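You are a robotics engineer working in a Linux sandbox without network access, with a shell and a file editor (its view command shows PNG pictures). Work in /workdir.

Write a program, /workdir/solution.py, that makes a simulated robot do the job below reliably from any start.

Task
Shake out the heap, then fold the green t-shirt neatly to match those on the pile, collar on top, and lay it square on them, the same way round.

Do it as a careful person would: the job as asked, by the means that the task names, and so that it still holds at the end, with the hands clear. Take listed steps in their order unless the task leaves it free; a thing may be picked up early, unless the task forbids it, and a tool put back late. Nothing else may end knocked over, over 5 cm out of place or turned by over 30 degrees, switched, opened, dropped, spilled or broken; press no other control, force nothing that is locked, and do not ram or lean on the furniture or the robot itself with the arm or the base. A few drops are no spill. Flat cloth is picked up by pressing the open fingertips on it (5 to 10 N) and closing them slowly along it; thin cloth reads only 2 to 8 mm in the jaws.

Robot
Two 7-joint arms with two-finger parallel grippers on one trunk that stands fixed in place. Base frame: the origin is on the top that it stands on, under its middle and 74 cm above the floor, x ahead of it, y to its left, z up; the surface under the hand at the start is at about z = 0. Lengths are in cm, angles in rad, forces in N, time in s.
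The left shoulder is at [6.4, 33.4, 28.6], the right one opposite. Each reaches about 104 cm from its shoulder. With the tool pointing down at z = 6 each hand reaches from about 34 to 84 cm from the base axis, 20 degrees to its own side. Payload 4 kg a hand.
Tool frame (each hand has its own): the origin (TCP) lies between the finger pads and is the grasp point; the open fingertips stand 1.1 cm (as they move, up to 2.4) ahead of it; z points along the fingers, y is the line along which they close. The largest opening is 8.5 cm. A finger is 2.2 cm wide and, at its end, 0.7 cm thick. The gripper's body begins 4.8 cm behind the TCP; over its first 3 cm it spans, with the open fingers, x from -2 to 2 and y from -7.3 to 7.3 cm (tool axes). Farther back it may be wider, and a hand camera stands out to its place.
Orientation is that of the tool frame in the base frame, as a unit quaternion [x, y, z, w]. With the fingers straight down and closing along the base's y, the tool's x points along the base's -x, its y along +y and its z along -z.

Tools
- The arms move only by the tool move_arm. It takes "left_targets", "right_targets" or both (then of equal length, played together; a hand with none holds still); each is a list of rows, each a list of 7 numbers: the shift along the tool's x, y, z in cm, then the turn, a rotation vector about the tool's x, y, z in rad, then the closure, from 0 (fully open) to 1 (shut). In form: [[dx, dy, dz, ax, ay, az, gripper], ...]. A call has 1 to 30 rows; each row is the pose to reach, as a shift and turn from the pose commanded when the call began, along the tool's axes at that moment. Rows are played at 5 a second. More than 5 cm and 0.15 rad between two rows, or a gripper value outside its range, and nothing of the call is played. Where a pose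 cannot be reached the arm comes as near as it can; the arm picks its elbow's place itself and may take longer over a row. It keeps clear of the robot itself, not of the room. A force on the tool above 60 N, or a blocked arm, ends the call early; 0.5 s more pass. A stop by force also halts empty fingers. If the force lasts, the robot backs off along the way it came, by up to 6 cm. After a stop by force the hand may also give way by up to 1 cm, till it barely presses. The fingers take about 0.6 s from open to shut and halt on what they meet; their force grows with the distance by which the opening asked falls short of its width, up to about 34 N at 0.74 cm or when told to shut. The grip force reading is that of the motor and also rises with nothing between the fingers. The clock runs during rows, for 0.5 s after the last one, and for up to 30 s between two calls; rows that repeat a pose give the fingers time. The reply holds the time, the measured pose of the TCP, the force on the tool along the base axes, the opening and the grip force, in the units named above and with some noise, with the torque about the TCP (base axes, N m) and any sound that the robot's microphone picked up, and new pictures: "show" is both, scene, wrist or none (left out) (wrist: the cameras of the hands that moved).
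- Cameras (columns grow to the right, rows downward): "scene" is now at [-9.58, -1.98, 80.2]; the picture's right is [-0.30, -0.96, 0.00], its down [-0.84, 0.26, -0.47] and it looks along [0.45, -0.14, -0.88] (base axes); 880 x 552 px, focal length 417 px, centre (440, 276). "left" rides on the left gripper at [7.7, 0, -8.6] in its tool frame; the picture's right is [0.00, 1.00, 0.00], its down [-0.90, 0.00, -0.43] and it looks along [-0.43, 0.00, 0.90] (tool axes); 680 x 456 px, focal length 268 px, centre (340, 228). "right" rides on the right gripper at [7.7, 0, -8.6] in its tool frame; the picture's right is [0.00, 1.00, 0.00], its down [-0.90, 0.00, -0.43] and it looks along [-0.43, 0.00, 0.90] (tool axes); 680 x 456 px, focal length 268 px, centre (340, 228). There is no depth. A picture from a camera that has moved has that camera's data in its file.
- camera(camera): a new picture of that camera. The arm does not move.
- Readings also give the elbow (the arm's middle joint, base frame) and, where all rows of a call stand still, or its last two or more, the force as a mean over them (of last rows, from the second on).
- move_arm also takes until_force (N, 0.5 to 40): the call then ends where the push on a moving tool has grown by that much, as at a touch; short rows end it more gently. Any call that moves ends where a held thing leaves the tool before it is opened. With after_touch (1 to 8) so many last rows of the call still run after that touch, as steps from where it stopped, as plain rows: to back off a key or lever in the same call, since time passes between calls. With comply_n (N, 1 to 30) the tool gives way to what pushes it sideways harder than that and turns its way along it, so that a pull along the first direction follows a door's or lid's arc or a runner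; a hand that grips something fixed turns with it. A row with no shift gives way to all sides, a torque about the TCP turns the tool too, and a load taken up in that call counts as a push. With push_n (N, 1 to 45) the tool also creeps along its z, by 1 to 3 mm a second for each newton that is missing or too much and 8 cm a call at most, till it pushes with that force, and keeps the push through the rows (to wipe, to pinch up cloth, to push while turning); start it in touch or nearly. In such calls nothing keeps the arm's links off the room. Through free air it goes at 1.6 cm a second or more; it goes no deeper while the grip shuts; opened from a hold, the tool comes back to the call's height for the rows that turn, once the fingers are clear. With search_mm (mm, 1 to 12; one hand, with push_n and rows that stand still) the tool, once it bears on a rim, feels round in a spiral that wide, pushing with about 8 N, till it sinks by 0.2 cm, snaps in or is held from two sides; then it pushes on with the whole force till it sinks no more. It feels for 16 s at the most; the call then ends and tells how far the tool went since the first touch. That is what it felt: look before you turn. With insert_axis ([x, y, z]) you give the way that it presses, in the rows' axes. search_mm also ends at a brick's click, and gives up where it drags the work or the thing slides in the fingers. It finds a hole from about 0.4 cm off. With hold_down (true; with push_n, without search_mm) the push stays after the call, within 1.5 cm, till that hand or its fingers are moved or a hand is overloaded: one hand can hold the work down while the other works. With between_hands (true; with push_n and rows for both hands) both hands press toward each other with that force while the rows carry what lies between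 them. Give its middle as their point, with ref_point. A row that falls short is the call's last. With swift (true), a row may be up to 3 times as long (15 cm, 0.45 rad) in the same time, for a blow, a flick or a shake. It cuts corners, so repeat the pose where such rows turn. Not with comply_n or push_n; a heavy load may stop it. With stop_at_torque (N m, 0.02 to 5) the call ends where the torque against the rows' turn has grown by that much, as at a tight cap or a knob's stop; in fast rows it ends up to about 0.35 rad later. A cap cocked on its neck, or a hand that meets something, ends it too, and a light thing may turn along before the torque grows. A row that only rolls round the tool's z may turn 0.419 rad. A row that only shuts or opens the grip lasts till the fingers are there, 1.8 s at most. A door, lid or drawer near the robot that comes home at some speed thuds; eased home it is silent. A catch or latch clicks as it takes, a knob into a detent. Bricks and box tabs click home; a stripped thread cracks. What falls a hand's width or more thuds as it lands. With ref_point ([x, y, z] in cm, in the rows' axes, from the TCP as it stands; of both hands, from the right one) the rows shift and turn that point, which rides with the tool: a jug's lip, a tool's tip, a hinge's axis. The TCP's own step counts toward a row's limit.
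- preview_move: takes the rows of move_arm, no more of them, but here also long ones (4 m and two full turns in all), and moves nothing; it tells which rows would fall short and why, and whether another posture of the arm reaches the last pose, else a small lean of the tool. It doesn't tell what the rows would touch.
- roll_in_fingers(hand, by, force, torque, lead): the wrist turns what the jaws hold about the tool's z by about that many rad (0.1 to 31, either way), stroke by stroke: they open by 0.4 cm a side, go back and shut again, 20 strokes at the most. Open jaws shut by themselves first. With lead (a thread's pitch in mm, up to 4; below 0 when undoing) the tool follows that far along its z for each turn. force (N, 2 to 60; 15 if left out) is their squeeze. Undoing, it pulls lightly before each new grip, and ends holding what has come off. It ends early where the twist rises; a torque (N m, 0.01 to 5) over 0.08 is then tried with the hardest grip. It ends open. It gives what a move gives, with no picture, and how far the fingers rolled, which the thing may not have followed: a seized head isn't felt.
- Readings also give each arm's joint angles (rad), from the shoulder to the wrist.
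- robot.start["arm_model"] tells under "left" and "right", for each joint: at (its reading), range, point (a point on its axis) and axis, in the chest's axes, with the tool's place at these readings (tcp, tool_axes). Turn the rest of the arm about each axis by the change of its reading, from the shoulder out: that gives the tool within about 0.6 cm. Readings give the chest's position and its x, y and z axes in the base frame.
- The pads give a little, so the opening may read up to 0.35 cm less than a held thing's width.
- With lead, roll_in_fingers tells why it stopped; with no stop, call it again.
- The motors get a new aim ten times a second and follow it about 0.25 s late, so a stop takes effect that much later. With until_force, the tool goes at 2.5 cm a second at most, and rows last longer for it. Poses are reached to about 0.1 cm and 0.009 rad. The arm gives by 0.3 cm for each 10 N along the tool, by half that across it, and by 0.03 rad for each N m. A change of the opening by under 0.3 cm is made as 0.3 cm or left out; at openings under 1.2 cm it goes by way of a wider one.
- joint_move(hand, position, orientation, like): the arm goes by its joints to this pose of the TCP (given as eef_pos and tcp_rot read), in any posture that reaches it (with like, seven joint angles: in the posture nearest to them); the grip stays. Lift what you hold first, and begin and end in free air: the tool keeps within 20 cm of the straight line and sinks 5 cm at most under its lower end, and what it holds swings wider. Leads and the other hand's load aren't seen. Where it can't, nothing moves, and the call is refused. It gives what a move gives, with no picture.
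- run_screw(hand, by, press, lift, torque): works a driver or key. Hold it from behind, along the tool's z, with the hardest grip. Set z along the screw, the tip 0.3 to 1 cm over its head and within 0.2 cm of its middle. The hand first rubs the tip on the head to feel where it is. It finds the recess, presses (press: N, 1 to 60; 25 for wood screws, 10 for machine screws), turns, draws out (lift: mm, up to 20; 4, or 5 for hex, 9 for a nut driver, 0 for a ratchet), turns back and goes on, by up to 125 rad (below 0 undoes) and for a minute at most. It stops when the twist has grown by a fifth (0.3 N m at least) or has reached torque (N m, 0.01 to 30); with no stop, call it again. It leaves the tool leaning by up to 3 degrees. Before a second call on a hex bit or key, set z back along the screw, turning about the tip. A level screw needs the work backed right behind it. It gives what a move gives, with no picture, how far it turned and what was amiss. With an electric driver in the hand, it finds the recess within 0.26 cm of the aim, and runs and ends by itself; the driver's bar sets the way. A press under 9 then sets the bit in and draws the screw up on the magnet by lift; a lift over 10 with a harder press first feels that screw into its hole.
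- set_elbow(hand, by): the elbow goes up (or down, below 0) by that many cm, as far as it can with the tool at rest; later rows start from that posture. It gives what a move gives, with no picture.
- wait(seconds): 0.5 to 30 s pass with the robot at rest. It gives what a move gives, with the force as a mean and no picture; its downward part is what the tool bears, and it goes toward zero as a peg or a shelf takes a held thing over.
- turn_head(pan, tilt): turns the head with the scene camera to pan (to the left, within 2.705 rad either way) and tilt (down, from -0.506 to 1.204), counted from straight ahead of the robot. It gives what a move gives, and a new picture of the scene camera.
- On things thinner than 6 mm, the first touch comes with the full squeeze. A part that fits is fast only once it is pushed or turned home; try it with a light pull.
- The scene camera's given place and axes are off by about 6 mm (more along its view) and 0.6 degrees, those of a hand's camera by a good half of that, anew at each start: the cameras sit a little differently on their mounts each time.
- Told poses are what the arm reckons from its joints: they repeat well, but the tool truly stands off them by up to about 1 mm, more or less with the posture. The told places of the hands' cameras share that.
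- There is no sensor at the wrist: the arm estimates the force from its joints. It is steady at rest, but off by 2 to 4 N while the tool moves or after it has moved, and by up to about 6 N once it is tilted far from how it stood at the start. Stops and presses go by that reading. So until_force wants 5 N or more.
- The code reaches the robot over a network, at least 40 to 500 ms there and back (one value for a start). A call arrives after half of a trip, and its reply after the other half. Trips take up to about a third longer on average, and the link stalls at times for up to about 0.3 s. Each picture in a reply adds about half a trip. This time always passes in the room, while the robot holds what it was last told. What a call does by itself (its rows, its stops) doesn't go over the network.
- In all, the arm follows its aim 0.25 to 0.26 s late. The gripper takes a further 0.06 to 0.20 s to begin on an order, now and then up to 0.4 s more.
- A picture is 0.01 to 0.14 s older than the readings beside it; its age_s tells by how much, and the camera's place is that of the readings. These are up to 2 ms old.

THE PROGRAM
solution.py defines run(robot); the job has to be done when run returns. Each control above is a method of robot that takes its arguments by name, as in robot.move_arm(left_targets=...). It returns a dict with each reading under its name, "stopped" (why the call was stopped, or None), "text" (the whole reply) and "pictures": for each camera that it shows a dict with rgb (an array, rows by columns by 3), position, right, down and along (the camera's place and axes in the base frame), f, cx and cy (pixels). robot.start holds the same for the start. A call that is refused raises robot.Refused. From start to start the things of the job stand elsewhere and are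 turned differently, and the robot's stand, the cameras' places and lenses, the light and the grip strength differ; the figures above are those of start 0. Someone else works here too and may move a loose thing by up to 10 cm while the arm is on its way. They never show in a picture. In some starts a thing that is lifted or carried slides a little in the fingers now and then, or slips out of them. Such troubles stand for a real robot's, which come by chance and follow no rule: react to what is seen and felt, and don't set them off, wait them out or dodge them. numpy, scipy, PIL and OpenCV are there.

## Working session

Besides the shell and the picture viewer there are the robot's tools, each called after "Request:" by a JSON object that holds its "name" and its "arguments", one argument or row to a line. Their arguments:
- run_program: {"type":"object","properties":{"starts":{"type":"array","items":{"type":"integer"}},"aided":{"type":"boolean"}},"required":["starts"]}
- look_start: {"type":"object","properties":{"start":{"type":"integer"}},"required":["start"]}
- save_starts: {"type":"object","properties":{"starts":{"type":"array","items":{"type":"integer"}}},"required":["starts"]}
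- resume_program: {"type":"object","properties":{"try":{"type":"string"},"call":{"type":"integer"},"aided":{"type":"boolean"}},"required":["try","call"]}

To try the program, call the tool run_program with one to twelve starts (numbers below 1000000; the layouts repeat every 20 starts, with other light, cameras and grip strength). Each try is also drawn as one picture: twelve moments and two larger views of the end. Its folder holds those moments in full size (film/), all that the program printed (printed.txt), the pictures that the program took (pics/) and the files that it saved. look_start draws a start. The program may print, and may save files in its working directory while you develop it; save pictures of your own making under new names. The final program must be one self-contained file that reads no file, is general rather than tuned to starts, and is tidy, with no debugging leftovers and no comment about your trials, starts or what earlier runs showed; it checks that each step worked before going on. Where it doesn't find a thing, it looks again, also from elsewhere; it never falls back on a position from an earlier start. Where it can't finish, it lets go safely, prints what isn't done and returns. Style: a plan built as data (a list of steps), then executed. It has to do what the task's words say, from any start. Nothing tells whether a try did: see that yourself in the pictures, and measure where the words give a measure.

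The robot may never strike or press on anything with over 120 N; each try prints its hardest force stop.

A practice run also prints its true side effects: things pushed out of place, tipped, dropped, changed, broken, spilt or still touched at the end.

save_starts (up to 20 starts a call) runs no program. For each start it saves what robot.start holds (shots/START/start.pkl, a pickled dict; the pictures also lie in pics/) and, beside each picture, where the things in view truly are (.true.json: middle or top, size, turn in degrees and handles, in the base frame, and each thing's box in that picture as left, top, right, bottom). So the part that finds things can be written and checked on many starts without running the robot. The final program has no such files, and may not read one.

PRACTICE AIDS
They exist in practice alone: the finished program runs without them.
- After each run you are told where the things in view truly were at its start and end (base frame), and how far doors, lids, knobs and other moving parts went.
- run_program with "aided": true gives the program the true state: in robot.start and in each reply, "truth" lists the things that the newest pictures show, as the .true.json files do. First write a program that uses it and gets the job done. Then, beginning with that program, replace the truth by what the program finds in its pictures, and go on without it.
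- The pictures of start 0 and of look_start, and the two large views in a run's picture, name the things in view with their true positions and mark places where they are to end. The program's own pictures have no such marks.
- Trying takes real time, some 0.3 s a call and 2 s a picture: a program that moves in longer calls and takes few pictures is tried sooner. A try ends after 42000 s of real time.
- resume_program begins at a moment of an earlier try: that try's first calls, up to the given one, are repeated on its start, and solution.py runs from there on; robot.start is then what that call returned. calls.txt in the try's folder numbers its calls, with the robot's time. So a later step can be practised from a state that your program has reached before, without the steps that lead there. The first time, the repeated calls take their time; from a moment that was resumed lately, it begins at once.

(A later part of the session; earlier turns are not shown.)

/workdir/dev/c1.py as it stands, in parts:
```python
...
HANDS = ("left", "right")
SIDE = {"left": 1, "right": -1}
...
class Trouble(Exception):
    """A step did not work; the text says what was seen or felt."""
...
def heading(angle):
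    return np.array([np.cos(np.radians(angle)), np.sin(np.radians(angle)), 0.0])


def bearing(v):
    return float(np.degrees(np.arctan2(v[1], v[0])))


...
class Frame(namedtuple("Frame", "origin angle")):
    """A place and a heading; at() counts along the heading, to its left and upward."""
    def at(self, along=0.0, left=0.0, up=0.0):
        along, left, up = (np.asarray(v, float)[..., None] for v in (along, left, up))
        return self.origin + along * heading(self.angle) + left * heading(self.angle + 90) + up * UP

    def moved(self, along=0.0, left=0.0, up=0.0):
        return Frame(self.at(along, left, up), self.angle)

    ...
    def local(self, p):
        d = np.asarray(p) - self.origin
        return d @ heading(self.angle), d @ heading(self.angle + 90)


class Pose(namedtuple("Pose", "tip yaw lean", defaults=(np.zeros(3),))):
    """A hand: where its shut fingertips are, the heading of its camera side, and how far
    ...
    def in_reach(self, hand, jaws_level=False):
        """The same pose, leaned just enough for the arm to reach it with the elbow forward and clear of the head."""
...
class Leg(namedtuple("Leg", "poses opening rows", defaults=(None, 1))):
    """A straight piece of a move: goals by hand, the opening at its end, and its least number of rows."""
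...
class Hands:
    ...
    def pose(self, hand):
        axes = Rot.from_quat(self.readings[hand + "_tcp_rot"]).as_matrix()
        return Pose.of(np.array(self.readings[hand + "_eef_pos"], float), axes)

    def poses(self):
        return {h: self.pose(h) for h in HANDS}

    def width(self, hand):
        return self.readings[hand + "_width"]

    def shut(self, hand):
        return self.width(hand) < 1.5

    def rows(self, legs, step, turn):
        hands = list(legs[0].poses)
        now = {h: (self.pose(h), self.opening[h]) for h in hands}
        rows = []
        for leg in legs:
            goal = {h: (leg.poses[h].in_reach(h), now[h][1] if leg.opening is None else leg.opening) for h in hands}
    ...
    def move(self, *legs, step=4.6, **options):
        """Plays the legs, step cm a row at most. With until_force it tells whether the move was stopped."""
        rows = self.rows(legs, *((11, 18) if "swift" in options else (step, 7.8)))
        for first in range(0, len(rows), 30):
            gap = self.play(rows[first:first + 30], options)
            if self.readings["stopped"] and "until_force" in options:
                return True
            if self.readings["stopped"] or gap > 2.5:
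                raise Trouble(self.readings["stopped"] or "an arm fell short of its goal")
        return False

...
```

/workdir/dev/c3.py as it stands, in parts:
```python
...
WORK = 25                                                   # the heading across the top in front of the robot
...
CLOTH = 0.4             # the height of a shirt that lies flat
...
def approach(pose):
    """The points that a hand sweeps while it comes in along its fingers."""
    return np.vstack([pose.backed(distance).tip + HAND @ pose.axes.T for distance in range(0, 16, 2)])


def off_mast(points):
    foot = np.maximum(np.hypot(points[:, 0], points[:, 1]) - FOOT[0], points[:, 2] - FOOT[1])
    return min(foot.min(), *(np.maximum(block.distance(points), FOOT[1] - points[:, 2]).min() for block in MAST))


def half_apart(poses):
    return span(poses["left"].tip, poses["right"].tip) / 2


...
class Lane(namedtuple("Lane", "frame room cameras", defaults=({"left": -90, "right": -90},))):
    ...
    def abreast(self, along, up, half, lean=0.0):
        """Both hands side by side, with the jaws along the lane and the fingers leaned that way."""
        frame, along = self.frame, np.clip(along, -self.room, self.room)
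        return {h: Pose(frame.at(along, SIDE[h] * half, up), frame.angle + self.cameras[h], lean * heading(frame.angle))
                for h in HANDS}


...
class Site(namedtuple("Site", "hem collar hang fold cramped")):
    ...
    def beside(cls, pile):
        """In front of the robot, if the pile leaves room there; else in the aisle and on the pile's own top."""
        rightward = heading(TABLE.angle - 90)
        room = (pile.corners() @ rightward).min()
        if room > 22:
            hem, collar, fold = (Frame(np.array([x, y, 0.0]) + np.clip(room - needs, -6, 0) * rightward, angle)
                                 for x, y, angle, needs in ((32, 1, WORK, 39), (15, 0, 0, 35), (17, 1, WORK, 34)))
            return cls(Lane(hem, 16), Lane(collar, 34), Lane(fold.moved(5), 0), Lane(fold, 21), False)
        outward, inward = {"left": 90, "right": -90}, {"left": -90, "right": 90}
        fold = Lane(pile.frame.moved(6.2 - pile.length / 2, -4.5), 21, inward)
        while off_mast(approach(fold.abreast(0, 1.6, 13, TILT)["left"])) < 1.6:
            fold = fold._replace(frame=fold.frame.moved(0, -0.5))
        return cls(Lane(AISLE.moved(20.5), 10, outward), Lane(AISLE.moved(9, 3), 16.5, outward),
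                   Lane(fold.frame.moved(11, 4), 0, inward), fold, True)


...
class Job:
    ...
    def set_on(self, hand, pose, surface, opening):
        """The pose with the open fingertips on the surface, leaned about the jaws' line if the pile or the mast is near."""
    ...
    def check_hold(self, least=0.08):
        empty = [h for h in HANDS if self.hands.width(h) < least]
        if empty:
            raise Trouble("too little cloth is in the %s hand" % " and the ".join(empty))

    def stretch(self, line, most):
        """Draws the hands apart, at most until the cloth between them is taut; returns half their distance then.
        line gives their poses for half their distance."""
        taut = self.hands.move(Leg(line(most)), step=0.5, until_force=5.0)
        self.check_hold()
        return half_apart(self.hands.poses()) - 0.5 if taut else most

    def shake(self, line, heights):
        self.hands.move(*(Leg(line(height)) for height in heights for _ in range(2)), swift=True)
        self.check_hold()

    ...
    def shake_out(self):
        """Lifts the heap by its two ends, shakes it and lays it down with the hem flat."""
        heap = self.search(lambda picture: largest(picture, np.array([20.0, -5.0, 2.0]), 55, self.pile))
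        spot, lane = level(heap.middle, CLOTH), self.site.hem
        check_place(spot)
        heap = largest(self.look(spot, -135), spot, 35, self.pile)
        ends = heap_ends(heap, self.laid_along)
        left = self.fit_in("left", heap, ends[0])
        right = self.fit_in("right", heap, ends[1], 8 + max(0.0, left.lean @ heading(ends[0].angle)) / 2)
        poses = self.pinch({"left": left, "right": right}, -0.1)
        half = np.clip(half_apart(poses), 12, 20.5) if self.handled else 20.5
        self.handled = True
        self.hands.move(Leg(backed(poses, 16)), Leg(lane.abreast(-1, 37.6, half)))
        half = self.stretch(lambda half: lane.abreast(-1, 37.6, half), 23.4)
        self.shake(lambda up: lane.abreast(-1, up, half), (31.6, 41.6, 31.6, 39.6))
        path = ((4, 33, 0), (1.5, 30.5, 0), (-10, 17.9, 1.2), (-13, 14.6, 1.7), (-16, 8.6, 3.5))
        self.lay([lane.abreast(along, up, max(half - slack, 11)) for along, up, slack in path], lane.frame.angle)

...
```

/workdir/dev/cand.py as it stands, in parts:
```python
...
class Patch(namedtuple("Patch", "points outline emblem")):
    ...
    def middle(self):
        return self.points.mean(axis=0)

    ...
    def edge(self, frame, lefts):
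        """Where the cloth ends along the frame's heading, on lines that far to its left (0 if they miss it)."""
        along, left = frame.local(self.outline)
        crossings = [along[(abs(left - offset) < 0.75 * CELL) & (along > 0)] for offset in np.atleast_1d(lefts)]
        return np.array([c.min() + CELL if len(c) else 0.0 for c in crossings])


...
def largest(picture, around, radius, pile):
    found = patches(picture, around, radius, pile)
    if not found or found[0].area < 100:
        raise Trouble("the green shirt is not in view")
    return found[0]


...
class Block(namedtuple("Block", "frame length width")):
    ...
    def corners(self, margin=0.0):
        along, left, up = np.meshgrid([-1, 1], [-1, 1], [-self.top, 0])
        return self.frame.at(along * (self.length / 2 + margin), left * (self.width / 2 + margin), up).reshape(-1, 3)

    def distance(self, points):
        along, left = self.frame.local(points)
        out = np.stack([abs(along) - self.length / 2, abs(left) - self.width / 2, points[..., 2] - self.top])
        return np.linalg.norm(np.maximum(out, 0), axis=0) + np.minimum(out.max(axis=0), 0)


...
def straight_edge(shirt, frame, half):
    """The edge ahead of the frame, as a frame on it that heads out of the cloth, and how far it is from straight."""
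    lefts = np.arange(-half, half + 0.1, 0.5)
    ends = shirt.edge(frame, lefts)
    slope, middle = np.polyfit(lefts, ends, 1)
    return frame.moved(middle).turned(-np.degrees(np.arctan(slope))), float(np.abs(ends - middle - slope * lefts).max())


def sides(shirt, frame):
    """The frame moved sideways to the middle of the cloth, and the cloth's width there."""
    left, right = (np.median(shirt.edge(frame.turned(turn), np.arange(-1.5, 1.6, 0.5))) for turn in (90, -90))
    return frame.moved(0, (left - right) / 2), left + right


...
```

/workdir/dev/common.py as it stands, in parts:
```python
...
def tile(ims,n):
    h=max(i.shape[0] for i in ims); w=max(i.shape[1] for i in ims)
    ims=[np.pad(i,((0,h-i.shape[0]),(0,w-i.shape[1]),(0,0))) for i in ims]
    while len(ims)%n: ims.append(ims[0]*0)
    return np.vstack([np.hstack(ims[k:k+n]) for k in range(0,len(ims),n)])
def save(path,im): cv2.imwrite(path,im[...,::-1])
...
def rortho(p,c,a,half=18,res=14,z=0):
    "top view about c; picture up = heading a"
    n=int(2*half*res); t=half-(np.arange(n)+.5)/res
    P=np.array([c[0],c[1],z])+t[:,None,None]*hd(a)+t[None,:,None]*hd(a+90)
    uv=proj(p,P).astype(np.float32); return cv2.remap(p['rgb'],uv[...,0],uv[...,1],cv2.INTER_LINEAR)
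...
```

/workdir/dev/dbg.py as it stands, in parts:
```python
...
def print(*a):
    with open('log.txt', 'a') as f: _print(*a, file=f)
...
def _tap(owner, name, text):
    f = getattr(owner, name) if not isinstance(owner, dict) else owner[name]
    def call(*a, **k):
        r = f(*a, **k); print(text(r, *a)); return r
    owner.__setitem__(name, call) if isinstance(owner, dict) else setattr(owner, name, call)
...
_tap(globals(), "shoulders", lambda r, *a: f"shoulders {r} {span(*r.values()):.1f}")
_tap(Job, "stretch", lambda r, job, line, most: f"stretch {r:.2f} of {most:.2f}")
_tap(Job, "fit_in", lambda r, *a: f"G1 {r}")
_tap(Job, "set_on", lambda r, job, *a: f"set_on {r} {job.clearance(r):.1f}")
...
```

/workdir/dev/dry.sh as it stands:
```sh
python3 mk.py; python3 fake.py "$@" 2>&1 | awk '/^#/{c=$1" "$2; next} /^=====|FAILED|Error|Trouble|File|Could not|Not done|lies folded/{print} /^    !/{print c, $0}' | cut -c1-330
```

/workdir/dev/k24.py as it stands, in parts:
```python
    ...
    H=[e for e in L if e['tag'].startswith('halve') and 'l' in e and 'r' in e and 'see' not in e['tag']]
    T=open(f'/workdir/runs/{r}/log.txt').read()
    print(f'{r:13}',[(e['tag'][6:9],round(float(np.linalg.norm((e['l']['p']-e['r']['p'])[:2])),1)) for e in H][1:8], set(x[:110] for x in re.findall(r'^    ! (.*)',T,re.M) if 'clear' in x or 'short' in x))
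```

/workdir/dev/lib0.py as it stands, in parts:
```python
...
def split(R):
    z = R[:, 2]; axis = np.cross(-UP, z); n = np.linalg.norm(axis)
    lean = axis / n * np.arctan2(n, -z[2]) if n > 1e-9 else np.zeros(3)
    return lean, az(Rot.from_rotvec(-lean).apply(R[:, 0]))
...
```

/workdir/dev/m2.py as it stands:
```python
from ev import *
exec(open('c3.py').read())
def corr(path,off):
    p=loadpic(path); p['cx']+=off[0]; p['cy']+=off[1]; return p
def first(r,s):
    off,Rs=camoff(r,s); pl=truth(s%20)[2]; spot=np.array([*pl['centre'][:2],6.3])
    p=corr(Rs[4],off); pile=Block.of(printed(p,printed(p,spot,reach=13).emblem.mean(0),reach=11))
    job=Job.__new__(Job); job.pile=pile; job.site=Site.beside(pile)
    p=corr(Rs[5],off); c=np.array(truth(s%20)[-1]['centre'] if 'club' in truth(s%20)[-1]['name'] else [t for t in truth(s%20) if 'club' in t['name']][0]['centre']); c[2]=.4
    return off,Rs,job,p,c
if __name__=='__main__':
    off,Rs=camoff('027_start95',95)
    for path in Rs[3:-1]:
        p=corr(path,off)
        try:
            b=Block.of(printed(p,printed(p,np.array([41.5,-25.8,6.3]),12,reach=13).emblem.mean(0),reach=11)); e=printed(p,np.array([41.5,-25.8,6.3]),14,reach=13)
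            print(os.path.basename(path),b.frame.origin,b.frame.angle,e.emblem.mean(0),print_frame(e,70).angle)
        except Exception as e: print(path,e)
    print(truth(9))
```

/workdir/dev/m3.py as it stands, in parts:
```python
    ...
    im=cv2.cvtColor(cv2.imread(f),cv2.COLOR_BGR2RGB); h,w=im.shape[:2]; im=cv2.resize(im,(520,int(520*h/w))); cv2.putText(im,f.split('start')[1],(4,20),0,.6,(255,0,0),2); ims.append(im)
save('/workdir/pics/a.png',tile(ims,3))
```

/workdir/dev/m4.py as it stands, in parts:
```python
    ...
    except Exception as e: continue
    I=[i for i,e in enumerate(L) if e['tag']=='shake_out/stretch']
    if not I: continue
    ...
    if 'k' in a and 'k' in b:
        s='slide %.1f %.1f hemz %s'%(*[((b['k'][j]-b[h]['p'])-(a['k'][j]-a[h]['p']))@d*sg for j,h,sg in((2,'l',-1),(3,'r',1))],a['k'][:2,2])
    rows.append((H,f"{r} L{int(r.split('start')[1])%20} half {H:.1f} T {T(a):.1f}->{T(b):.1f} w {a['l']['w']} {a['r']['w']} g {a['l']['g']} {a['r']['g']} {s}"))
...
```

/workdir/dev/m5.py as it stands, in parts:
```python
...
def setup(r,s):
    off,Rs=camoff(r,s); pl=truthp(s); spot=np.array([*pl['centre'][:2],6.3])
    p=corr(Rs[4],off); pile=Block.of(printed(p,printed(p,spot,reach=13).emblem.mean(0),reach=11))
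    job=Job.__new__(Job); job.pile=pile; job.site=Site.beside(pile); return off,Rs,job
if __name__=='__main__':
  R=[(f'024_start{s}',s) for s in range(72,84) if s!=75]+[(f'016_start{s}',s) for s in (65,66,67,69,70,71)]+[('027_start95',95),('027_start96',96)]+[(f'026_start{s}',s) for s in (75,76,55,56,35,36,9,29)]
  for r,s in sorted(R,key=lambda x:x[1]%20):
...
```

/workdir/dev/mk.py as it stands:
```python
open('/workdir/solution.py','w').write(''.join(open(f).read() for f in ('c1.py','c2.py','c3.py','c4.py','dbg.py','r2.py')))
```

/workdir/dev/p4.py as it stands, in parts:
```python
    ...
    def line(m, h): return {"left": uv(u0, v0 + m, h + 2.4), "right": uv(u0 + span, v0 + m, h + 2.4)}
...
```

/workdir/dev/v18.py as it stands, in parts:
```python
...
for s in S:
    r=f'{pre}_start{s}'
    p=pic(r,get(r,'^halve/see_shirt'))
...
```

```bash
cd /workdir/dev; cp c1.py c1_027.py; cp c3.py c3_027.py; python3 - <<'E'
def sub(f,a,b):
    s=open(f).read(); assert s.count(a)==1,(f,a); open(f,'w').write(s.replace(a,b))
sub('c1.py','''        return self.width(hand) < 1.5
''','''        return self.width(hand) < 1.5

    def tension(self):
        """The pull between the hands, in N."""
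        across = heading(bearing(self.pose("left").tip - self.pose("right").tip))
        return np.subtract(self.readings["right_force"], self.readings["left_force"]) @ across / 2
''')
sub('c1.py','''With until_force it tells whether the move was stopped."""''','''With until_force it tells whether that force was met."""''')
sub('c1.py','''            if self.readings["stopped"] and "until_force" in options:
                return True
            if self.readings["stopped"] or gap > 2.5:
                raise Trouble(self.readings["stopped"] or "an arm fell short of its goal")
''','''            stopped = self.readings["stopped"]
            if stopped and "until_force" in options and "left the tool" not in stopped:
                return True
            if stopped or gap > 2.5:
                raise Trouble(stopped or "an arm fell short of its goal")
''')
sub('c3.py','''    def stretch(self, line, most):
        """Draws the hands apart, at most until the cloth between them is taut; returns half their distance then.
        line gives their poses for half their distance."""
        taut = self.hands.move(Leg(line(most)), step=0.5, until_force=5.0)
        self.check_hold()
        return half_apart(self.hands.poses()) - 0.5 if taut else most
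''','''    def stretch(self, line, most, stride=3.0):
        """Draws the hands apart stride by stride, at most until the cloth between them begins to pull;
        returns half their distance then. line gives their poses for half their distance."""
        hands = self.hands
        limit = np.clip(hands.tension(), 0.3, 1.3) + 1.3        # a pinch begins to slide at about 4 N
        for half in [*np.arange(half_apart(hands.poses()) + stride, most - 0.2, stride), most]:
            taut = hands.move(Leg(line(half)), step=0.5, until_force=5.0) or (half < most and hands.tension() > limit)
            self.check_hold()
            if taut:
                return half_apart(hands.poses()) - 0.5
        return most
''')
sub('c3.py','''        half = self.stretch(lambda half: lane.abreast(-1, 37.6, half), 23.4)
        self.shake(lambda up: lane.abreast(-1, up, half), (31.6, 41.6, 31.6, 39.6))
''','''        for _ in range(2):      # a tangle that cuts the first stretch short may fall out in the shaking
            half = self.stretch(lambda half: lane.abreast(-1, 37.6, half), 23.4, 0.5)
            self.shake(lambda up: lane.abreast(-1, up, half), (31.6, 41.6, 31.6, 39.6))
            if half > 21.7:
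                break
''')
sub('c3.py','''np.clip(room - needs, -6, 0) * rightward, angle)
                                 for x, y, angle, needs in ((32, 1, WORK, 39), (15, 0, 0, 35), (17, 1, WORK, 34)))''','''np.clip(room - needs, -most, 0) * rightward, angle)
                                 for x, y, angle, needs, most in ((32, 1, WORK, 43, 7.5), (15, 0, 0, 37.5, 4), (17, 1, WORK, 34, 6)))''')
E
cat > m7.py <<'E'
from m5 import *
R=[('027_start95',95),('027_start96',96)]+[(f'026_start{s}',s) for s in (75,76,55,56,35,36,9,29)]+[(f'024_start{s}',s) for s in (79,83,80,77)]
for r,s in R:
    off,Rs,job=setup(r,s); pile=job.pile; room=(pile.corners()@heading(-45)).min()
    laid=job.site.hem.frame; lane=job.site.collar; old=np.array([32,1,0.])+np.clip(room-39,-6,0)*heading(-45); d=laid.origin-old
    shirt=largest(corr(Rs[6],off),old+[0,0,.4],36,pile); hem,bow=straight_edge(shirt,Frame(shirt.middle,laid.angle),9); middle,width=sides(shirt,hem.moved(-5)); half=width/2-2.8
    P={h:Pose(middle.at(shirt.edge(middle,SIDE[h]*half)[0]-3.5,SIDE[h]*half)+d,middle.angle+lane.cameras[h]) for h in HANDS}
    q=job.set_on('right',P['right'],0,3.2); l=job.set_on('left',P['left'],0,3.2)
    e=laid; end=job.site.hem.abreast(-16,8.6,19.9)['left'].in_reach('left')
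    print(r,f"extra {np.linalg.norm(d):.1f} clear {pile.distance(approach(q)).min():.1f} left pinch {l.tip[:2]} lean {np.linalg.norm(l.lean):.0f}; lay end {end.tip[:2]} lean {np.linalg.norm(end.lean):.0f} mast {off_mast(approach(end)):.1f} collar {lane.frame.origin[:2]}")
E
python3 m7.py; grep -n "force\|stopped" fake.py | head; timeout 400 bash dry.sh 15 19 3 4 2>&1 | tail -20
```

```text
027_start95 extra 3.3 clear 1.5 left pinch [23.5 14. ] lean 0; lay end [ 3.8 17.6] lean 12 mast 2.3 collar [13.1  1.9]
027_start96 extra 4.0 clear 2.1 left pinch [23.6 12.9] lean 0; lay end [ 4.4 17. ] lean 11 mast 2.2 collar [14.2  0.8]
026_start75 extra 3.5 clear 1.9 left pinch [21.4 13.8] lean 2; lay end [ 3.8 17.6] lean 12 mast 2.3 collar [13.2  1.8]
026_start76 extra 4.0 clear 2.3 left pinch [22.6 13.1] lean 0; lay end [ 4.5 16.8] lean 11 mast 2.0 collar [14.3  0.7]
026_start55 extra 3.1 clear 1.3 left pinch [21.4 13.7] lean 2; lay end [ 3.8 17.6] lean 12 mast 2.3 collar [13.  2.]
026_start56 extra 4.0 clear 2.7 left pinch [21.  12.8] lean 1; lay end [ 4.5 16.9] lean 11 mast 2.0 collar [14.3  0.7]
026_start35 extra 3.3 clear 2.1 left pinch [21.1 14.2] lean 3; lay end [ 3.8 17.6] lean 12 mast 2.3 collar [13.1  1.9]
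026_start36 extra 4.0 clear 2.7 left pinch [21.9 13.1] lean 0; lay end [ 4.6 16.7] lean 11 mast 1.9 collar [14.4  0.6]
026_start9 extra 4.0 clear 2.1 left pinch [24.  12.4] lean 0; lay end [ 4.8 16.5] lean 10 mast 2.3 collar [14.6  0.4]
026_start29 extra 4.0 clear 2.2 left pinch [23.3 12.2] lean 0; lay end [ 5.  16.4] lean 10 mast 2.1 collar [14.8  0.2]
024_start79 extra 1.5 clear 2.7 left pinch [23.  20.5] lean 9; lay end [ 3.8 17.6] lean 12 mast 2.3 collar [12.2  2.8]
024_start83 extra 3.0 clear 8.8 left pinch [23.9 20. ] lean 7; lay end [ 3.8 17.6] lean 12 mast 2.3 collar [12.9  2.1]
024_start80 extra 0.0 clear 2.7 left pinch [27.   9.1] lean 0; lay end [ 9.1 12.3] lean 2 mast 4.8 collar [15.  0.]
024_start77 extra 1.5 clear 2.7 left pinch [25.9 11.2] lean 0; lay end [ 8.  13.4] lean 4 mast 4.3 collar [15.  0.]
29:        r=dict(s.start); r['t']=round(s.t,1); r['text']=text or 't: 0'; r.pop('truth'); r['stopped']=None
43:                if len(H)==1 and 'until_force' in kw and p[2]-2.4<6.2: r=s.reply(); r['stopped']='force'; return r
49:        if "until_force" in kw: r=s.reply("\n".join(txt)); r["stopped"]="force"; return r
FAILED Traceback (most recent call last):
  File "/workdir/solution.py", line 978, in run
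  File "/workdir/solution.py", line 895, in run
  File "/workdir/solution.py", line 763, in shake_out
  File "/workdir/solution.py", line 920, in call
TypeError: <lambda>() takes 4 positional arguments but 5 were given
===== 3
FAILED Traceback (most recent call last):
  File "/workdir/solution.py", line 978, in run
  File "/workdir/solution.py", line 895, in run
  File "/workdir/solution.py", line 763, in shake_out
  File "/workdir/solution.py", line 920, in call
TypeError: <lambda>() takes 4 positional arguments but 5 were given
===== 4
FAILED Traceback (most recent call last):
  File "/workdir/solution.py", line 978, in run
  File "/workdir/solution.py", line 895, in run
  File "/workdir/solution.py", line 763, in shake_out
  File "/workdir/solution.py", line 920, in call
TypeError: <lambda>() takes 4 positional arguments but 5 were given
```

```bash
cd /workdir/dev; sed -i 's/lambda r, job, line, most: f"stretch/lambda r, job, line, most, *a: f"stretch/' dbg.py; python3 - <<'E'
s=open('dbg.py').read()
s=s.replace('_tap(Job, "fit_in"','_tap(Hands, "tension", lambda r, *a: f"tension {r:.2f}")\n_tap(Job, "fit_in"'); open('dbg.py','w').write(s)
E
timeout 400 bash dry.sh 15 19 3 4 2>&1 | tail -20; python3 mk.py; tail -20 /workdir/solution.py
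```

```text
===== 15
===== 19
===== 3
===== 4
        return call

V = dict(limit=1e9)
core_run = run
class Enough(Exception): pass
def run(robot):
    import traceback
    np.set_printoptions(precision=2, suppress=True, legacy="1.25")
    if robot.start.get("truth"):
        pinch = Job.pinch
        def first_only(job, *a):
            if job.handled: raise Enough
            return pinch(job, *a)
        Job.pinch = first_only
    try:
        core_run(Spy(robot))
    except Enough:
        print("stopped on purpose before the second pinch")
    except Exception:
        print("FAILED", traceback.format_exc())
```

Request:
{"name": "run_program", "arguments": {
  "starts": [89,95,96,75,29,36,404,408,80,83,79,77],
  "aided": true
}}

```text
start 89: the program ran to its end; ended at 85 s after 32 calls; force stops 0; side effects: none; picture: runs/030_start89/film.png
truly, at the start (base frame, cm): green club t-shirt middle [25.0, -17.0, 3.4], its own corners (two of the hem, then the upper outer ends) [[28.7, -9.9, 0.1], [25.8, -16.5, 0.1], [14.1, -15.6, 0.1], [34.3, -16.6, 0.1]], the middle of its top edge [18.2, -23.0, 0.8], 20% lying open; folded green t-shirt middle [43.7, -25.0, 5.2], turned 141.0 degrees; folded green t-shirt middle [43.1, -26.2, 3.1], turned 142.0 degrees; folded green t-shirt middle [43.8, -25.9, 1.0], turned 139.0 degrees
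truly, at the end (base frame, cm): green club t-shirt middle [17.5, -2.9, 1.1], its own corners (two of the hem, then the upper outer ends) [[38.8, -12.1, 0.2], [28.6, 17.4, 0.5], [3.5, 16.5, 0.7], [22.8, -19.3, 0.2]], the middle of its top edge [17.8, -0.9, 0.2], 63% lying open

start 95: the program ran to its end; ended at 91 s after 34 calls; force stops 0; side effects: none; picture: runs/030_start95/film.png
truly, at the start (base frame, cm): green club t-shirt middle [25.6, -14.1, 3.4], its own corners (two of the hem, then the upper outer ends) [[28.5, -6.6, 0.1], [26.4, -13.5, 0.1], [14.7, -14.0, 0.1], [34.9, -12.6, 0.1]], the middle of its top edge [19.7, -20.8, 0.8], 20% lying open; folded green t-shirt middle [41.5, -25.8, 5.2], turned 157.0 degrees; folded green t-shirt middle [40.7, -26.5, 3.1], turned 158.0 degrees; folded green t-shirt middle [41.6, -26.3, 1.0], turned 155.0 degrees
truly, at the end (base frame, cm): green club t-shirt middle [16.4, -2.6, 1.2], its own corners (two of the hem, then the upper outer ends) [[35.7, -11.6, 0.2], [26.2, 17.1, 0.9], [3.5, 16.8, 0.1], [21.7, -21.1, 3.5]], the middle of its top edge [14.6, -1.5, 0.2], 57% lying open

start 96: the program ran to its end; ended at 95 s after 33 calls; force stops 0; side effects: none; picture: runs/030_start96/film.png
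truly, at the start (base frame, cm): green club t-shirt middle [28.4, -9.5, 3.4], its own corners (two of the hem, then the upper outer ends) [[34.6, -4.3, 0.1], [29.4, -9.3, 0.1], [18.9, -4.1, 0.1], [37.2, -12.6, 0.1]], the middle of its top edge [19.9, -12.5, 0.8], 20% lying open; folded green t-shirt middle [40.4, -26.4, 5.2], turned 143.0 degrees; folded green t-shirt middle [39.9, -27.7, 3.1], turned 144.0 degrees; folded green t-shirt middle [40.6, -27.5, 1.0], turned 141.0 degrees
truly, at the end (base frame, cm): green club t-shirt middle [16.2, -2.9, 1.3], its own corners (two of the hem, then the upper outer ends) [[35.4, -14.5, 0.2], [26.1, 16.1, 0.6], [4.1, 17.3, 0.7], [22.8, -18.9, 0.1]], the middle of its top edge [16.6, -1.0, 0.2], 55% lying open

start 75: the program ran to its end; ended at 90 s after 34 calls; force stops 0; side effects: ts shirt is still touched; picture: runs/030_start75/film.png
truly, at the start (base frame, cm): green club t-shirt middle [25.6, -14.1, 3.4], its own corners (two of the hem, then the upper outer ends) [[28.5, -6.6, 0.1], [26.4, -13.5, 0.1], [14.7, -14.0, 0.1], [34.9, -12.6, 0.1]], the middle of its top edge [19.7, -20.8, 0.8], 20% lying open; folded green t-shirt middle [41.5, -25.8, 5.2], turned 157.0 degrees; folded green t-shirt middle [40.7, -26.5, 3.1], turned 158.0 degrees; folded green t-shirt middle [41.6, -26.3, 1.0], turned 155.0 degrees
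truly, at the end (base frame, cm): green club t-shirt middle [15.5, -2.2, 1.5], its own corners (two of the hem, then the upper outer ends) [[34.9, -11.6, 0.2], [22.8, 17.2, 0.8], [4.5, 16.7, 0.7], [22.9, -18.4, 0.7]], the middle of its top edge [13.7, -1.4, 0.1], 54% lying open

start 29: the program ran to its end; ended at 100 s after 34 calls; force stops 0; side effects: none; picture: runs/030_start29/film.png
truly, at the start (base frame, cm): green club t-shirt middle [25.0, -17.0, 3.4], its own corners (two of the hem, then the upper outer ends) [[28.7, -9.9, 0.1], [25.8, -16.5, 0.1], [14.1, -15.6, 0.1], [34.3, -16.6, 0.1]], the middle of its top edge [18.2, -23.0, 0.8], 20% lying open; folded green t-shirt middle [43.7, -25.0, 5.2], turned 141.0 degrees; folded green t-shirt middle [43.1, -26.2, 3.1], turned 142.0 degrees; folded green t-shirt middle [43.8, -25.9, 1.0], turned 139.0 degrees
truly, at the end (base frame, cm): green club t-shirt middle [17.3, -3.8, 1.2], its own corners (two of the hem, then the upper outer ends) [[37.3, -13.9, 0.2], [26.8, 16.4, 0.6], [5.1, 15.5, 0.1], [23.1, -21.6, 0.1]], the middle of its top edge [16.4, -2.5, 0.2], 57% lying open

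start 36: the program ran to its end; ended at 82 s after 32 calls; force stops 0; side effects: none; picture: runs/030_start36/film.png
truly, at the start (base frame, cm): green club t-shirt middle [28.4, -9.5, 3.4], its own corners (two of the hem, then the upper outer ends) [[34.6, -4.3, 0.1], [29.4, -9.3, 0.1], [18.9, -4.1, 0.1], [37.2, -12.6, 0.1]], the middle of its top edge [19.9, -12.5, 0.8], 20% lying open; folded green t-shirt middle [40.4, -26.4, 5.2], turned 143.0 degrees; folded green t-shirt middle [39.9, -27.7, 3.1], turned 144.0 degrees; folded green t-shirt middle [40.6, -27.5, 1.0], turned 141.0 degrees
truly, at the end (base frame, cm): green club t-shirt middle [16.2, -3.1, 1.3], its own corners (two of the hem, then the upper outer ends) [[36.9, -11.5, 0.2], [24.6, 16.8, 0.9], [3.1, 15.2, 0.7], [20.6, -19.5, 3.7]], the middle of its top edge [13.6, -1.8, 0.2], 55% lying open

start 404: the program ran to its end; ended at 99 s after 38 calls; force stops 0; side effects: none; picture: runs/030_start404/film.png
truly, at the start (base frame, cm): green club t-shirt middle [0.6, 15.9, 3.4], its own corners (two of the hem, then the upper outer ends) [[7.7, 19.5, 0.1], [1.5, 15.9, 0.1], [-7.5, 23.3, 0.1], [8.4, 10.8, 0.1]], the middle of its top edge [-8.4, 14.9, 0.8], 20% lying open; folded green t-shirt middle [16.3, -9.3, 5.2], turned 140.0 degrees; folded green t-shirt middle [15.7, -10.5, 3.1], turned 142.0 degrees; folded green t-shirt middle [16.3, -10.3, 1.0], turned 139.0 degrees
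truly, at the end (base frame, cm): green club t-shirt middle [1.8, 12.7, 1.2], its own corners (two of the hem, then the upper outer ends) [[17.4, 24.0, 0.2], [-11.4, 28.7, 0.4], [-20.6, 13.3, 0.7], [23.5, 5.0, 0.8]], the middle of its top edge [0.8, 7.9, 0.2], 55% lying open; leaflet middle [-42.3, 11.3, 13.3], turned 154.0 degrees; folded green t-shirt middle [16.3, -9.3, 5.2], turned 140.0 degrees; folded green t-shirt middle [15.7, -10.5, 3.1], turned 142.0 degrees

start 408: the program ran to its end; ended at 95 s after 38 calls; force stops 0; side effects: ts shirt is still touched; picture: runs/030_start408/film.png
truly, at the start (base frame, cm): green club t-shirt middle [-0.8, 15.7, 3.4], its own corners (two of the hem, then the upper outer ends) [[5.2, 21.0, 0.1], [0.1, 15.9, 0.1], [-10.4, 20.9, 0.1], [8.1, 12.7, 0.1]], the middle of its top edge [-9.3, 12.5, 0.8], 20% lying open; folded green t-shirt middle [22.3, -3.0, 5.2], turned 146.0 degrees; folded green t-shirt middle [21.8, -4.2, 3.1], turned 147.0 degrees; folded green t-shirt middle [22.6, -4.1, 1.0], turned 144.0 degrees
truly, at the end (base frame, cm): green club t-shirt middle [1.9, 12.8, 1.7], its own corners (two of the hem, then the upper outer ends) [[18.7, 23.8, 0.2], [-10.0, 28.2, 0.2], [-20.7, 14.7, 1.0], [21.7, 7.6, 8.1]], the middle of its top edge [0.5, 8.0, 0.2], 53% lying open; leaflet middle [-38.3, 6.3, 13.3], turned 150.0 degrees; folded green t-shirt middle [22.3, -3.0, 5.2], turned 146.0 degrees; folded green t-shirt middle [21.8, -4.2, 3.1], turned 147.0 degrees; folded green t-shirt middle [22.6, -4.1, 1.0], turned 144.0 degrees

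start 80: the program ran to its end; ended at 94 s after 35 calls; force stops 0; side effects: none; picture: runs/030_start80/film.png
truly, at the start (base frame, cm): green club t-shirt middle [24.3, -17.7, 3.4], its own corners (two of the hem, then the upper outer ends) [[28.8, -11.1, 0.1], [25.2, -17.3, 0.1], [13.7, -15.3, 0.1], [33.7, -18.3, 0.1]], the middle of its top edge [17.0, -23.0, 0.8], 19% lying open; folded green t-shirt middle [42.0, -34.9, 5.2], turned 129.0 degrees; folded green t-shirt middle [40.8, -35.2, 3.1], turned 130.0 degrees; folded green t-shirt middle [41.5, -35.0, 1.0], turned 128.0 degrees
truly, at the end (base frame, cm): green club t-shirt middle [22.2, -3.7, 1.1], its own corners (two of the hem, then the upper outer ends) [[42.9, -9.2, 0.2], [29.6, 16.4, 0.5], [7.1, 13.5, 0.1], [26.9, -26.0, 0.5]], the middle of its top edge [18.5, -4.4, 0.2], 62% lying open

start 83: the program ran to its end; ended at 83 s after 33 calls; force stops 0; side effects: none; picture: runs/030_start83/film.png
truly, at the start (base frame, cm): green club t-shirt middle [25.9, -8.3, 3.4], its own corners (two of the hem, then the upper outer ends) [[32.9, -4.5, 0.1], [26.8, -8.4, 0.1], [17.5, -1.2, 0.1], [33.9, -13.2, 0.1]], the middle of its top edge [16.9, -9.6, 0.8], 20% lying open; folded green t-shirt middle [34.1, -32.6, 5.2], turned 160.0 degrees; folded green t-shirt middle [33.3, -33.1, 3.1], turned 161.0 degrees; folded green t-shirt middle [34.1, -32.8, 1.0], turned 159.0 degrees
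truly, at the end (base frame, cm): green club t-shirt middle [16.1, -1.0, 1.1], its own corners (two of the hem, then the upper outer ends) [[37.6, -8.5, 0.2], [24.9, 19.7, 1.0], [1.9, 17.9, 0.1], [19.3, -21.8, 0.1]], the middle of its top edge [12.1, -0.6, 0.2], 61% lying open

start 79: the program ran to its end; ended at 90 s after 35 calls; force stops 0; side effects: none; picture: runs/030_start79/film.png
truly, at the start (base frame, cm): green club t-shirt middle [20.0, -6.9, 3.4], its own corners (two of the hem, then the upper outer ends) [[27.1, -3.2, 0.1], [20.9, -6.9, 0.1], [11.9, 0.5, 0.1], [27.8, -11.9, 0.1]], the middle of its top edge [11.0, -7.9, 0.8], 20% lying open; folded green t-shirt middle [38.0, -21.4, 5.2], turned 146.0 degrees; folded green t-shirt middle [37.6, -22.6, 3.1], turned 147.0 degrees; folded green t-shirt middle [38.3, -22.5, 1.0], turned 145.0 degrees
truly, at the end (base frame, cm): green club t-shirt middle [16.6, 2.1, 1.0], its own corners (two of the hem, then the upper outer ends) [[37.7, -2.7, 0.2], [24.0, 22.5, 0.2], [1.2, 19.6, 0.8], [21.5, -21.2, 0.8]], the middle of its top edge [12.4, 1.2, 0.2], 62% lying open; folded green t-shirt middle [38.0, -21.4, 5.2], turned 146.0 degrees

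start 77: the program ran to its end; ended at 91 s after 34 calls; force stops 0; side effects: none; picture: runs/030_start77/film.png
truly, at the start (base frame, cm): green club t-shirt middle [25.0, -4.0, 3.4], its own corners (two of the hem, then the upper outer ends) [[31.0, 1.3, 0.1], [25.9, -3.8, 0.1], [15.4, 1.1, 0.1], [33.9, -7.0, 0.1]], the middle of its top edge [16.6, -7.2, 0.8], 20% lying open; folded green t-shirt middle [41.2, -30.8, 5.2], turned 131.0 degrees; folded green t-shirt middle [40.1, -31.2, 3.1], turned 132.0 degrees; folded green t-shirt middle [40.8, -31.0, 1.0], turned 130.0 degrees
truly, at the end (base frame, cm): green club t-shirt middle [20.6, -4.9, 1.2], its own corners (two of the hem, then the upper outer ends) [[41.7, -12.6, 0.2], [28.5, 15.5, 0.5], [7.0, 13.9, 0.5], [24.7, -24.3, 0.8]], the middle of its top edge [17.2, -4.2, 0.2], 57% lying open
```

```bash
cd /workdir/dev; cat c1.py c2.py c3.py c4.py > /workdir/solution.py; cat > m8.py <<'E'
from m5 import *
import glob
pre=sorted(glob.glob('/workdir/runs/0*'))[-1].split('/')[-1][:3]; ims=[]
for s in (89, 95, 96, 75, 29, 36, 404, 408, 80, 83, 79, 77):
    r=f'{pre}_start{s}'; T=open(f'/workdir/runs/{r}/log.txt').read()
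    print('==',s,' '.join(l.replace('tension ','') for l in T.split('\n') if l.startswith(('tension','stretch','Could','FAIL'))), 'forcestops',len(re.findall(r'shake_out/stretch.*stopped',T)))
    try:
        L=log(r); I=[i for i,e in enumerate(L) if e['tag']=='shake_out/stretch']; a,b=L[I[0]-1],L[I[-1]]; d=b['l']['p']-b['r']['p']; d/=np.linalg.norm(d)
        print('   slide %.1f %.1f hemz'%tuple(((b['k'][j]-b[h]['p'])-(a['k'][j]-a[h]['p']))@d*sg for j,h,sg in((2,'l',-1),(3,'r',1))),a['k'][:2,2],b['k'][:2,2],end=' ')
        off,Rs,job=setup(r,s); pile=job.pile; laid=job.site.hem.frame; lane=job.site.collar; p=corr(Rs[6],off)
        im=gm(rortho(p,laid.at(-4)[:2],laid.angle,30,6.5,.4),.6); cv2.putText(im,str(s),(4,20),0,.7,(255,0,0),2); ims.append(im)
        shirt=largest(p,laid.at(-3,0,CLOTH),36,pile); hem,bow=straight_edge(shirt,Frame(shirt.middle,laid.angle),9); middle,width=sides(shirt,hem.moved(-5)); half=width/2-2.8
        P={h:Pose(middle.at(shirt.edge(middle,SIDE[h]*half)[0]-3.5,SIDE[h]*half),middle.angle+lane.cameras[h]) for h in HANDS}
        q=job.set_on('right',P['right'],0,3.2)
        print(f"hem at {laid.local(hem.origin)[0]:.1f} left {laid.local(middle.origin)[1]:.1f} turn {hem.angle-laid.angle:.0f} bow {bow:.1f} w {width:.1f} area/w {shirt.area/width:.0f} clear {pile.distance(approach(q)).min():.1f}")
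    except Exception as e: print('ERR',repr(e))
save('/workdir/pics/a.png',tile(ims,4))
E
python3 m8.py
```

```text
== 89 0.45 1.96 stretch 20.58 of 23.40 0.88 2.27 stretch 20.58 of 23.40 forcestops 0
   slide -0.0 0.4 hemz [11.7  9.1] [11.7  9.6] hem at 5.0 left -4.4 turn -5 bow 0.2 w 31.7 area/w 28 clear 1.4
== 95 -0.43 1.11 2.15 stretch 21.12 of 23.40 0.94 0.38 2.48 stretch 21.58 of 23.40 forcestops 0
   slide 0.4 0.3 hemz [11.9  9.5] [12.2 11.2] hem at 3.1 left -5.1 turn -5 bow 0.2 w 32.5 area/w 26 clear 0.6
== 96 0.67 1.85 2.97 stretch 21.02 of 23.40 0.48 3.16 stretch 21.06 of 23.40 forcestops 0
   slide -0.0 0.1 hemz [13.3 15.8] [13.1 11.3] hem at 2.3 left -5.3 turn -6 bow 0.2 w 32.4 area/w 24 clear 1.6
== 75 -0.52 1.04 3.61 stretch 21.08 of 23.40 1.54 2.33 4.03 stretch 21.56 of 23.40 forcestops 0
   slide 0.0 0.8 hemz [12.5 11.1] [12.8 12.5] hem at 1.2 left -4.1 turn -2 bow 0.2 w 32.4 area/w 24 clear 1.9
== 29 0.46 1.53 2.04 stretch 21.11 of 23.40 1.10 1.96 3.27 stretch 21.57 of 23.40 forcestops 0
   slide 0.2 -0.1 hemz [11.9 11.8] [12.  11.2] hem at 3.0 left -5.0 turn -5 bow 0.2 w 32.6 area/w 25 clear 1.5
== 36 2.56 3.46 stretch 20.47 of 23.40 1.66 2.63 stretch 20.52 of 23.40 forcestops 0
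   slide 0.1 0.2 hemz [12.2 11.8] [12.3 12.1] hem at 2.1 left -3.7 turn -1 bow 0.3 w 31.5 area/w 25 clear 2.7
== 404 -0.09 0.04 -0.04 0.71 1.07 1.00 stretch 23.40 of 23.40 forcestops 0
   slide 0.1 0.6 hemz [5.2 7.1] [7.8 9. ] hem at 6.9 left 1.2 turn 2 bow 0.3 w 31.4 area/w 26 clear 10.5
== 408 0.48 1.28 1.76 0.85 1.10 1.71 stretch 23.40 of 23.40 forcestops 0
   slide 0.0 0.5 hemz [5.2 8.3] [7.3 8.9] hem at 7.4 left 0.7 turn 2 bow 0.3 w 32.0 area/w 24 clear 5.3
== 80 -0.60 -0.02 -0.21 0.28 0.23 0.33 stretch 23.40 of 23.40 forcestops 0
   slide 0.1 0.4 hemz [5.4 7.2] [7.5 8.9] hem at 7.2 left -0.0 turn -0 bow 0.3 w 32.1 area/w 28 clear 3.9
== 83 0.77 1.39 1.84 1.90 3.11 stretch 21.91 of 23.40 forcestops 0
   slide 0.0 0.3 hemz [9.5 9. ] [10.6 10.8] hem at 4.5 left -2.4 turn -0 bow 0.3 w 31.9 area/w 27 clear 5.1
== 79 -1.08 1.27 1.29 1.34 0.68 1.58 stretch 23.40 of 23.40 forcestops 0
   slide 0.0 0.2 hemz [5.7 9.6] [7.7 9.9] hem at 6.7 left 1.3 turn 3 bow 0.3 w 31.6 area/w 27 clear 2.7
== 77 0.04 0.48 2.30 stretch 21.07 of 23.40 0.85 1.42 2.66 stretch 21.63 of 23.40 forcestops 0
   slide -0.0 -0.1 hemz [9.8 9.6] [10.7 11. ] hem at 4.1 left -2.4 turn 0 bow 0.3 w 31.6 area/w 25 clear 2.7
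```

View /workdir/pics/a.png

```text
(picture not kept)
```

```bash
cd /workdir/dev; python3 - <<'E'
s=open('c3.py').read()
a='half = np.clip(half_apart(poses), 12, 20.5) if self.handled else 20.5'
assert s.count(a)==1
open('c3.py','w').write(s.replace(a,'half = np.clip(half_apart(poses), 12, 20) if self.handled else 20.0'))
E
timeout 300 bash dry.sh 15 8 2>&1 | tail; cat c1.py c2.py c3.py c4.py > /workdir/solution.py; cp /workdir/solution.py final_031.py; python3 -c "import runpy; print(runpy.run_path('/workdir/solution.py')['run'])"; diff final_027_as_of_0928.py /workdir/solution.py; grep -n "open(\|truth\|Spy" /workdir/solution.py
```

```text
===== 15
===== 8
<function run at 0x7fbbbff4e980>
207a208,212
>     def tension(self):
>         """The pull between the hands, in N."""
>         across = heading(bearing(self.pose("left").tip - self.pose("right").tip))
>         return np.subtract(self.readings["right_force"], self.readings["left_force"]) @ across / 2
> 
243c248
<         """Plays the legs, step cm a row at most. With until_force it tells whether the move was stopped."""
---
>         """Plays the legs, step cm a row at most. With until_force it tells whether that force was met."""
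247c252,253
<             if self.readings["stopped"] and "until_force" in options:
---
>             stopped = self.readings["stopped"]
>             if stopped and "until_force" in options and "left the tool" not in stopped:
249,250c255,256
<             if self.readings["stopped"] or gap > 2.5:
<                 raise Trouble(self.readings["stopped"] or "an arm fell short of its goal")
---
>             if stopped or gap > 2.5:
>                 raise Trouble(stopped or "an arm fell short of its goal")
553,554c559,560
<             hem, collar, fold = (Frame(np.array([x, y, 0.0]) + np.clip(room - needs, -6, 0) * rightward, angle)
<                                  for x, y, angle, needs in ((32, 1, WORK, 39), (15, 0, 0, 35), (17, 1, WORK, 34)))
---
>             hem, collar, fold = (Frame(np.array([x, y, 0.0]) + np.clip(room - needs, -most, 0) * rightward, angle)
>                                  for x, y, angle, needs, most in ((32, 1, WORK, 43, 7.5), (15, 0, 0, 37.5, 4), (17, 1, WORK, 34, 6)))
666,671c672,682
<     def stretch(self, line, most):
<         """Draws the hands apart, at most until the cloth between them is taut; returns half their distance then.
<         line gives their poses for half their distance."""
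<         taut = self.hands.move(Leg(line(most)), step=0.5, until_force=5.0)
<         self.check_hold()
<         return half_apart(self.hands.poses()) - 0.5 if taut else most
---
>     def stretch(self, line, most, stride=3.0):
>         """Draws the hands apart stride by stride, at most until the cloth between them begins to pull;
>         returns half their distance then. line gives their poses for half their distance."""
>         hands = self.hands
>         limit = np.clip(hands.tension(), 0.3, 1.3) + 1.3        # a pinch begins to slide at about 4 N
>         for half in [*np.arange(half_apart(hands.poses()) + stride, most - 0.2, stride), most]:
>             taut = hands.move(Leg(line(half)), step=0.5, until_force=5.0) or (half < most and hands.tension() > limit)
>             self.check_hold()
>             if taut:
>                 return half_apart(hands.poses()) - 0.5
>         return most
748c759
<         half = np.clip(half_apart(poses), 12, 20.5) if self.handled else 20.5
---
>         half = np.clip(half_apart(poses), 12, 20) if self.handled else 20.0
751,752c762,766
<         half = self.stretch(lambda half: lane.abreast(-1, 37.6, half), 23.4)
<         self.shake(lambda up: lane.abreast(-1, up, half), (31.6, 41.6, 31.6, 39.6))
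---
>         for _ in range(2):      # a tangle that cuts the first stretch short may fall out in the shaking
>             half = self.stretch(lambda half: lane.abreast(-1, 37.6, half), 23.4, 0.5)
>             self.shake(lambda up: lane.abreast(-1, up, half), (31.6, 41.6, 31.6, 39.6))
>             if half > 21.7:
>                 break
```

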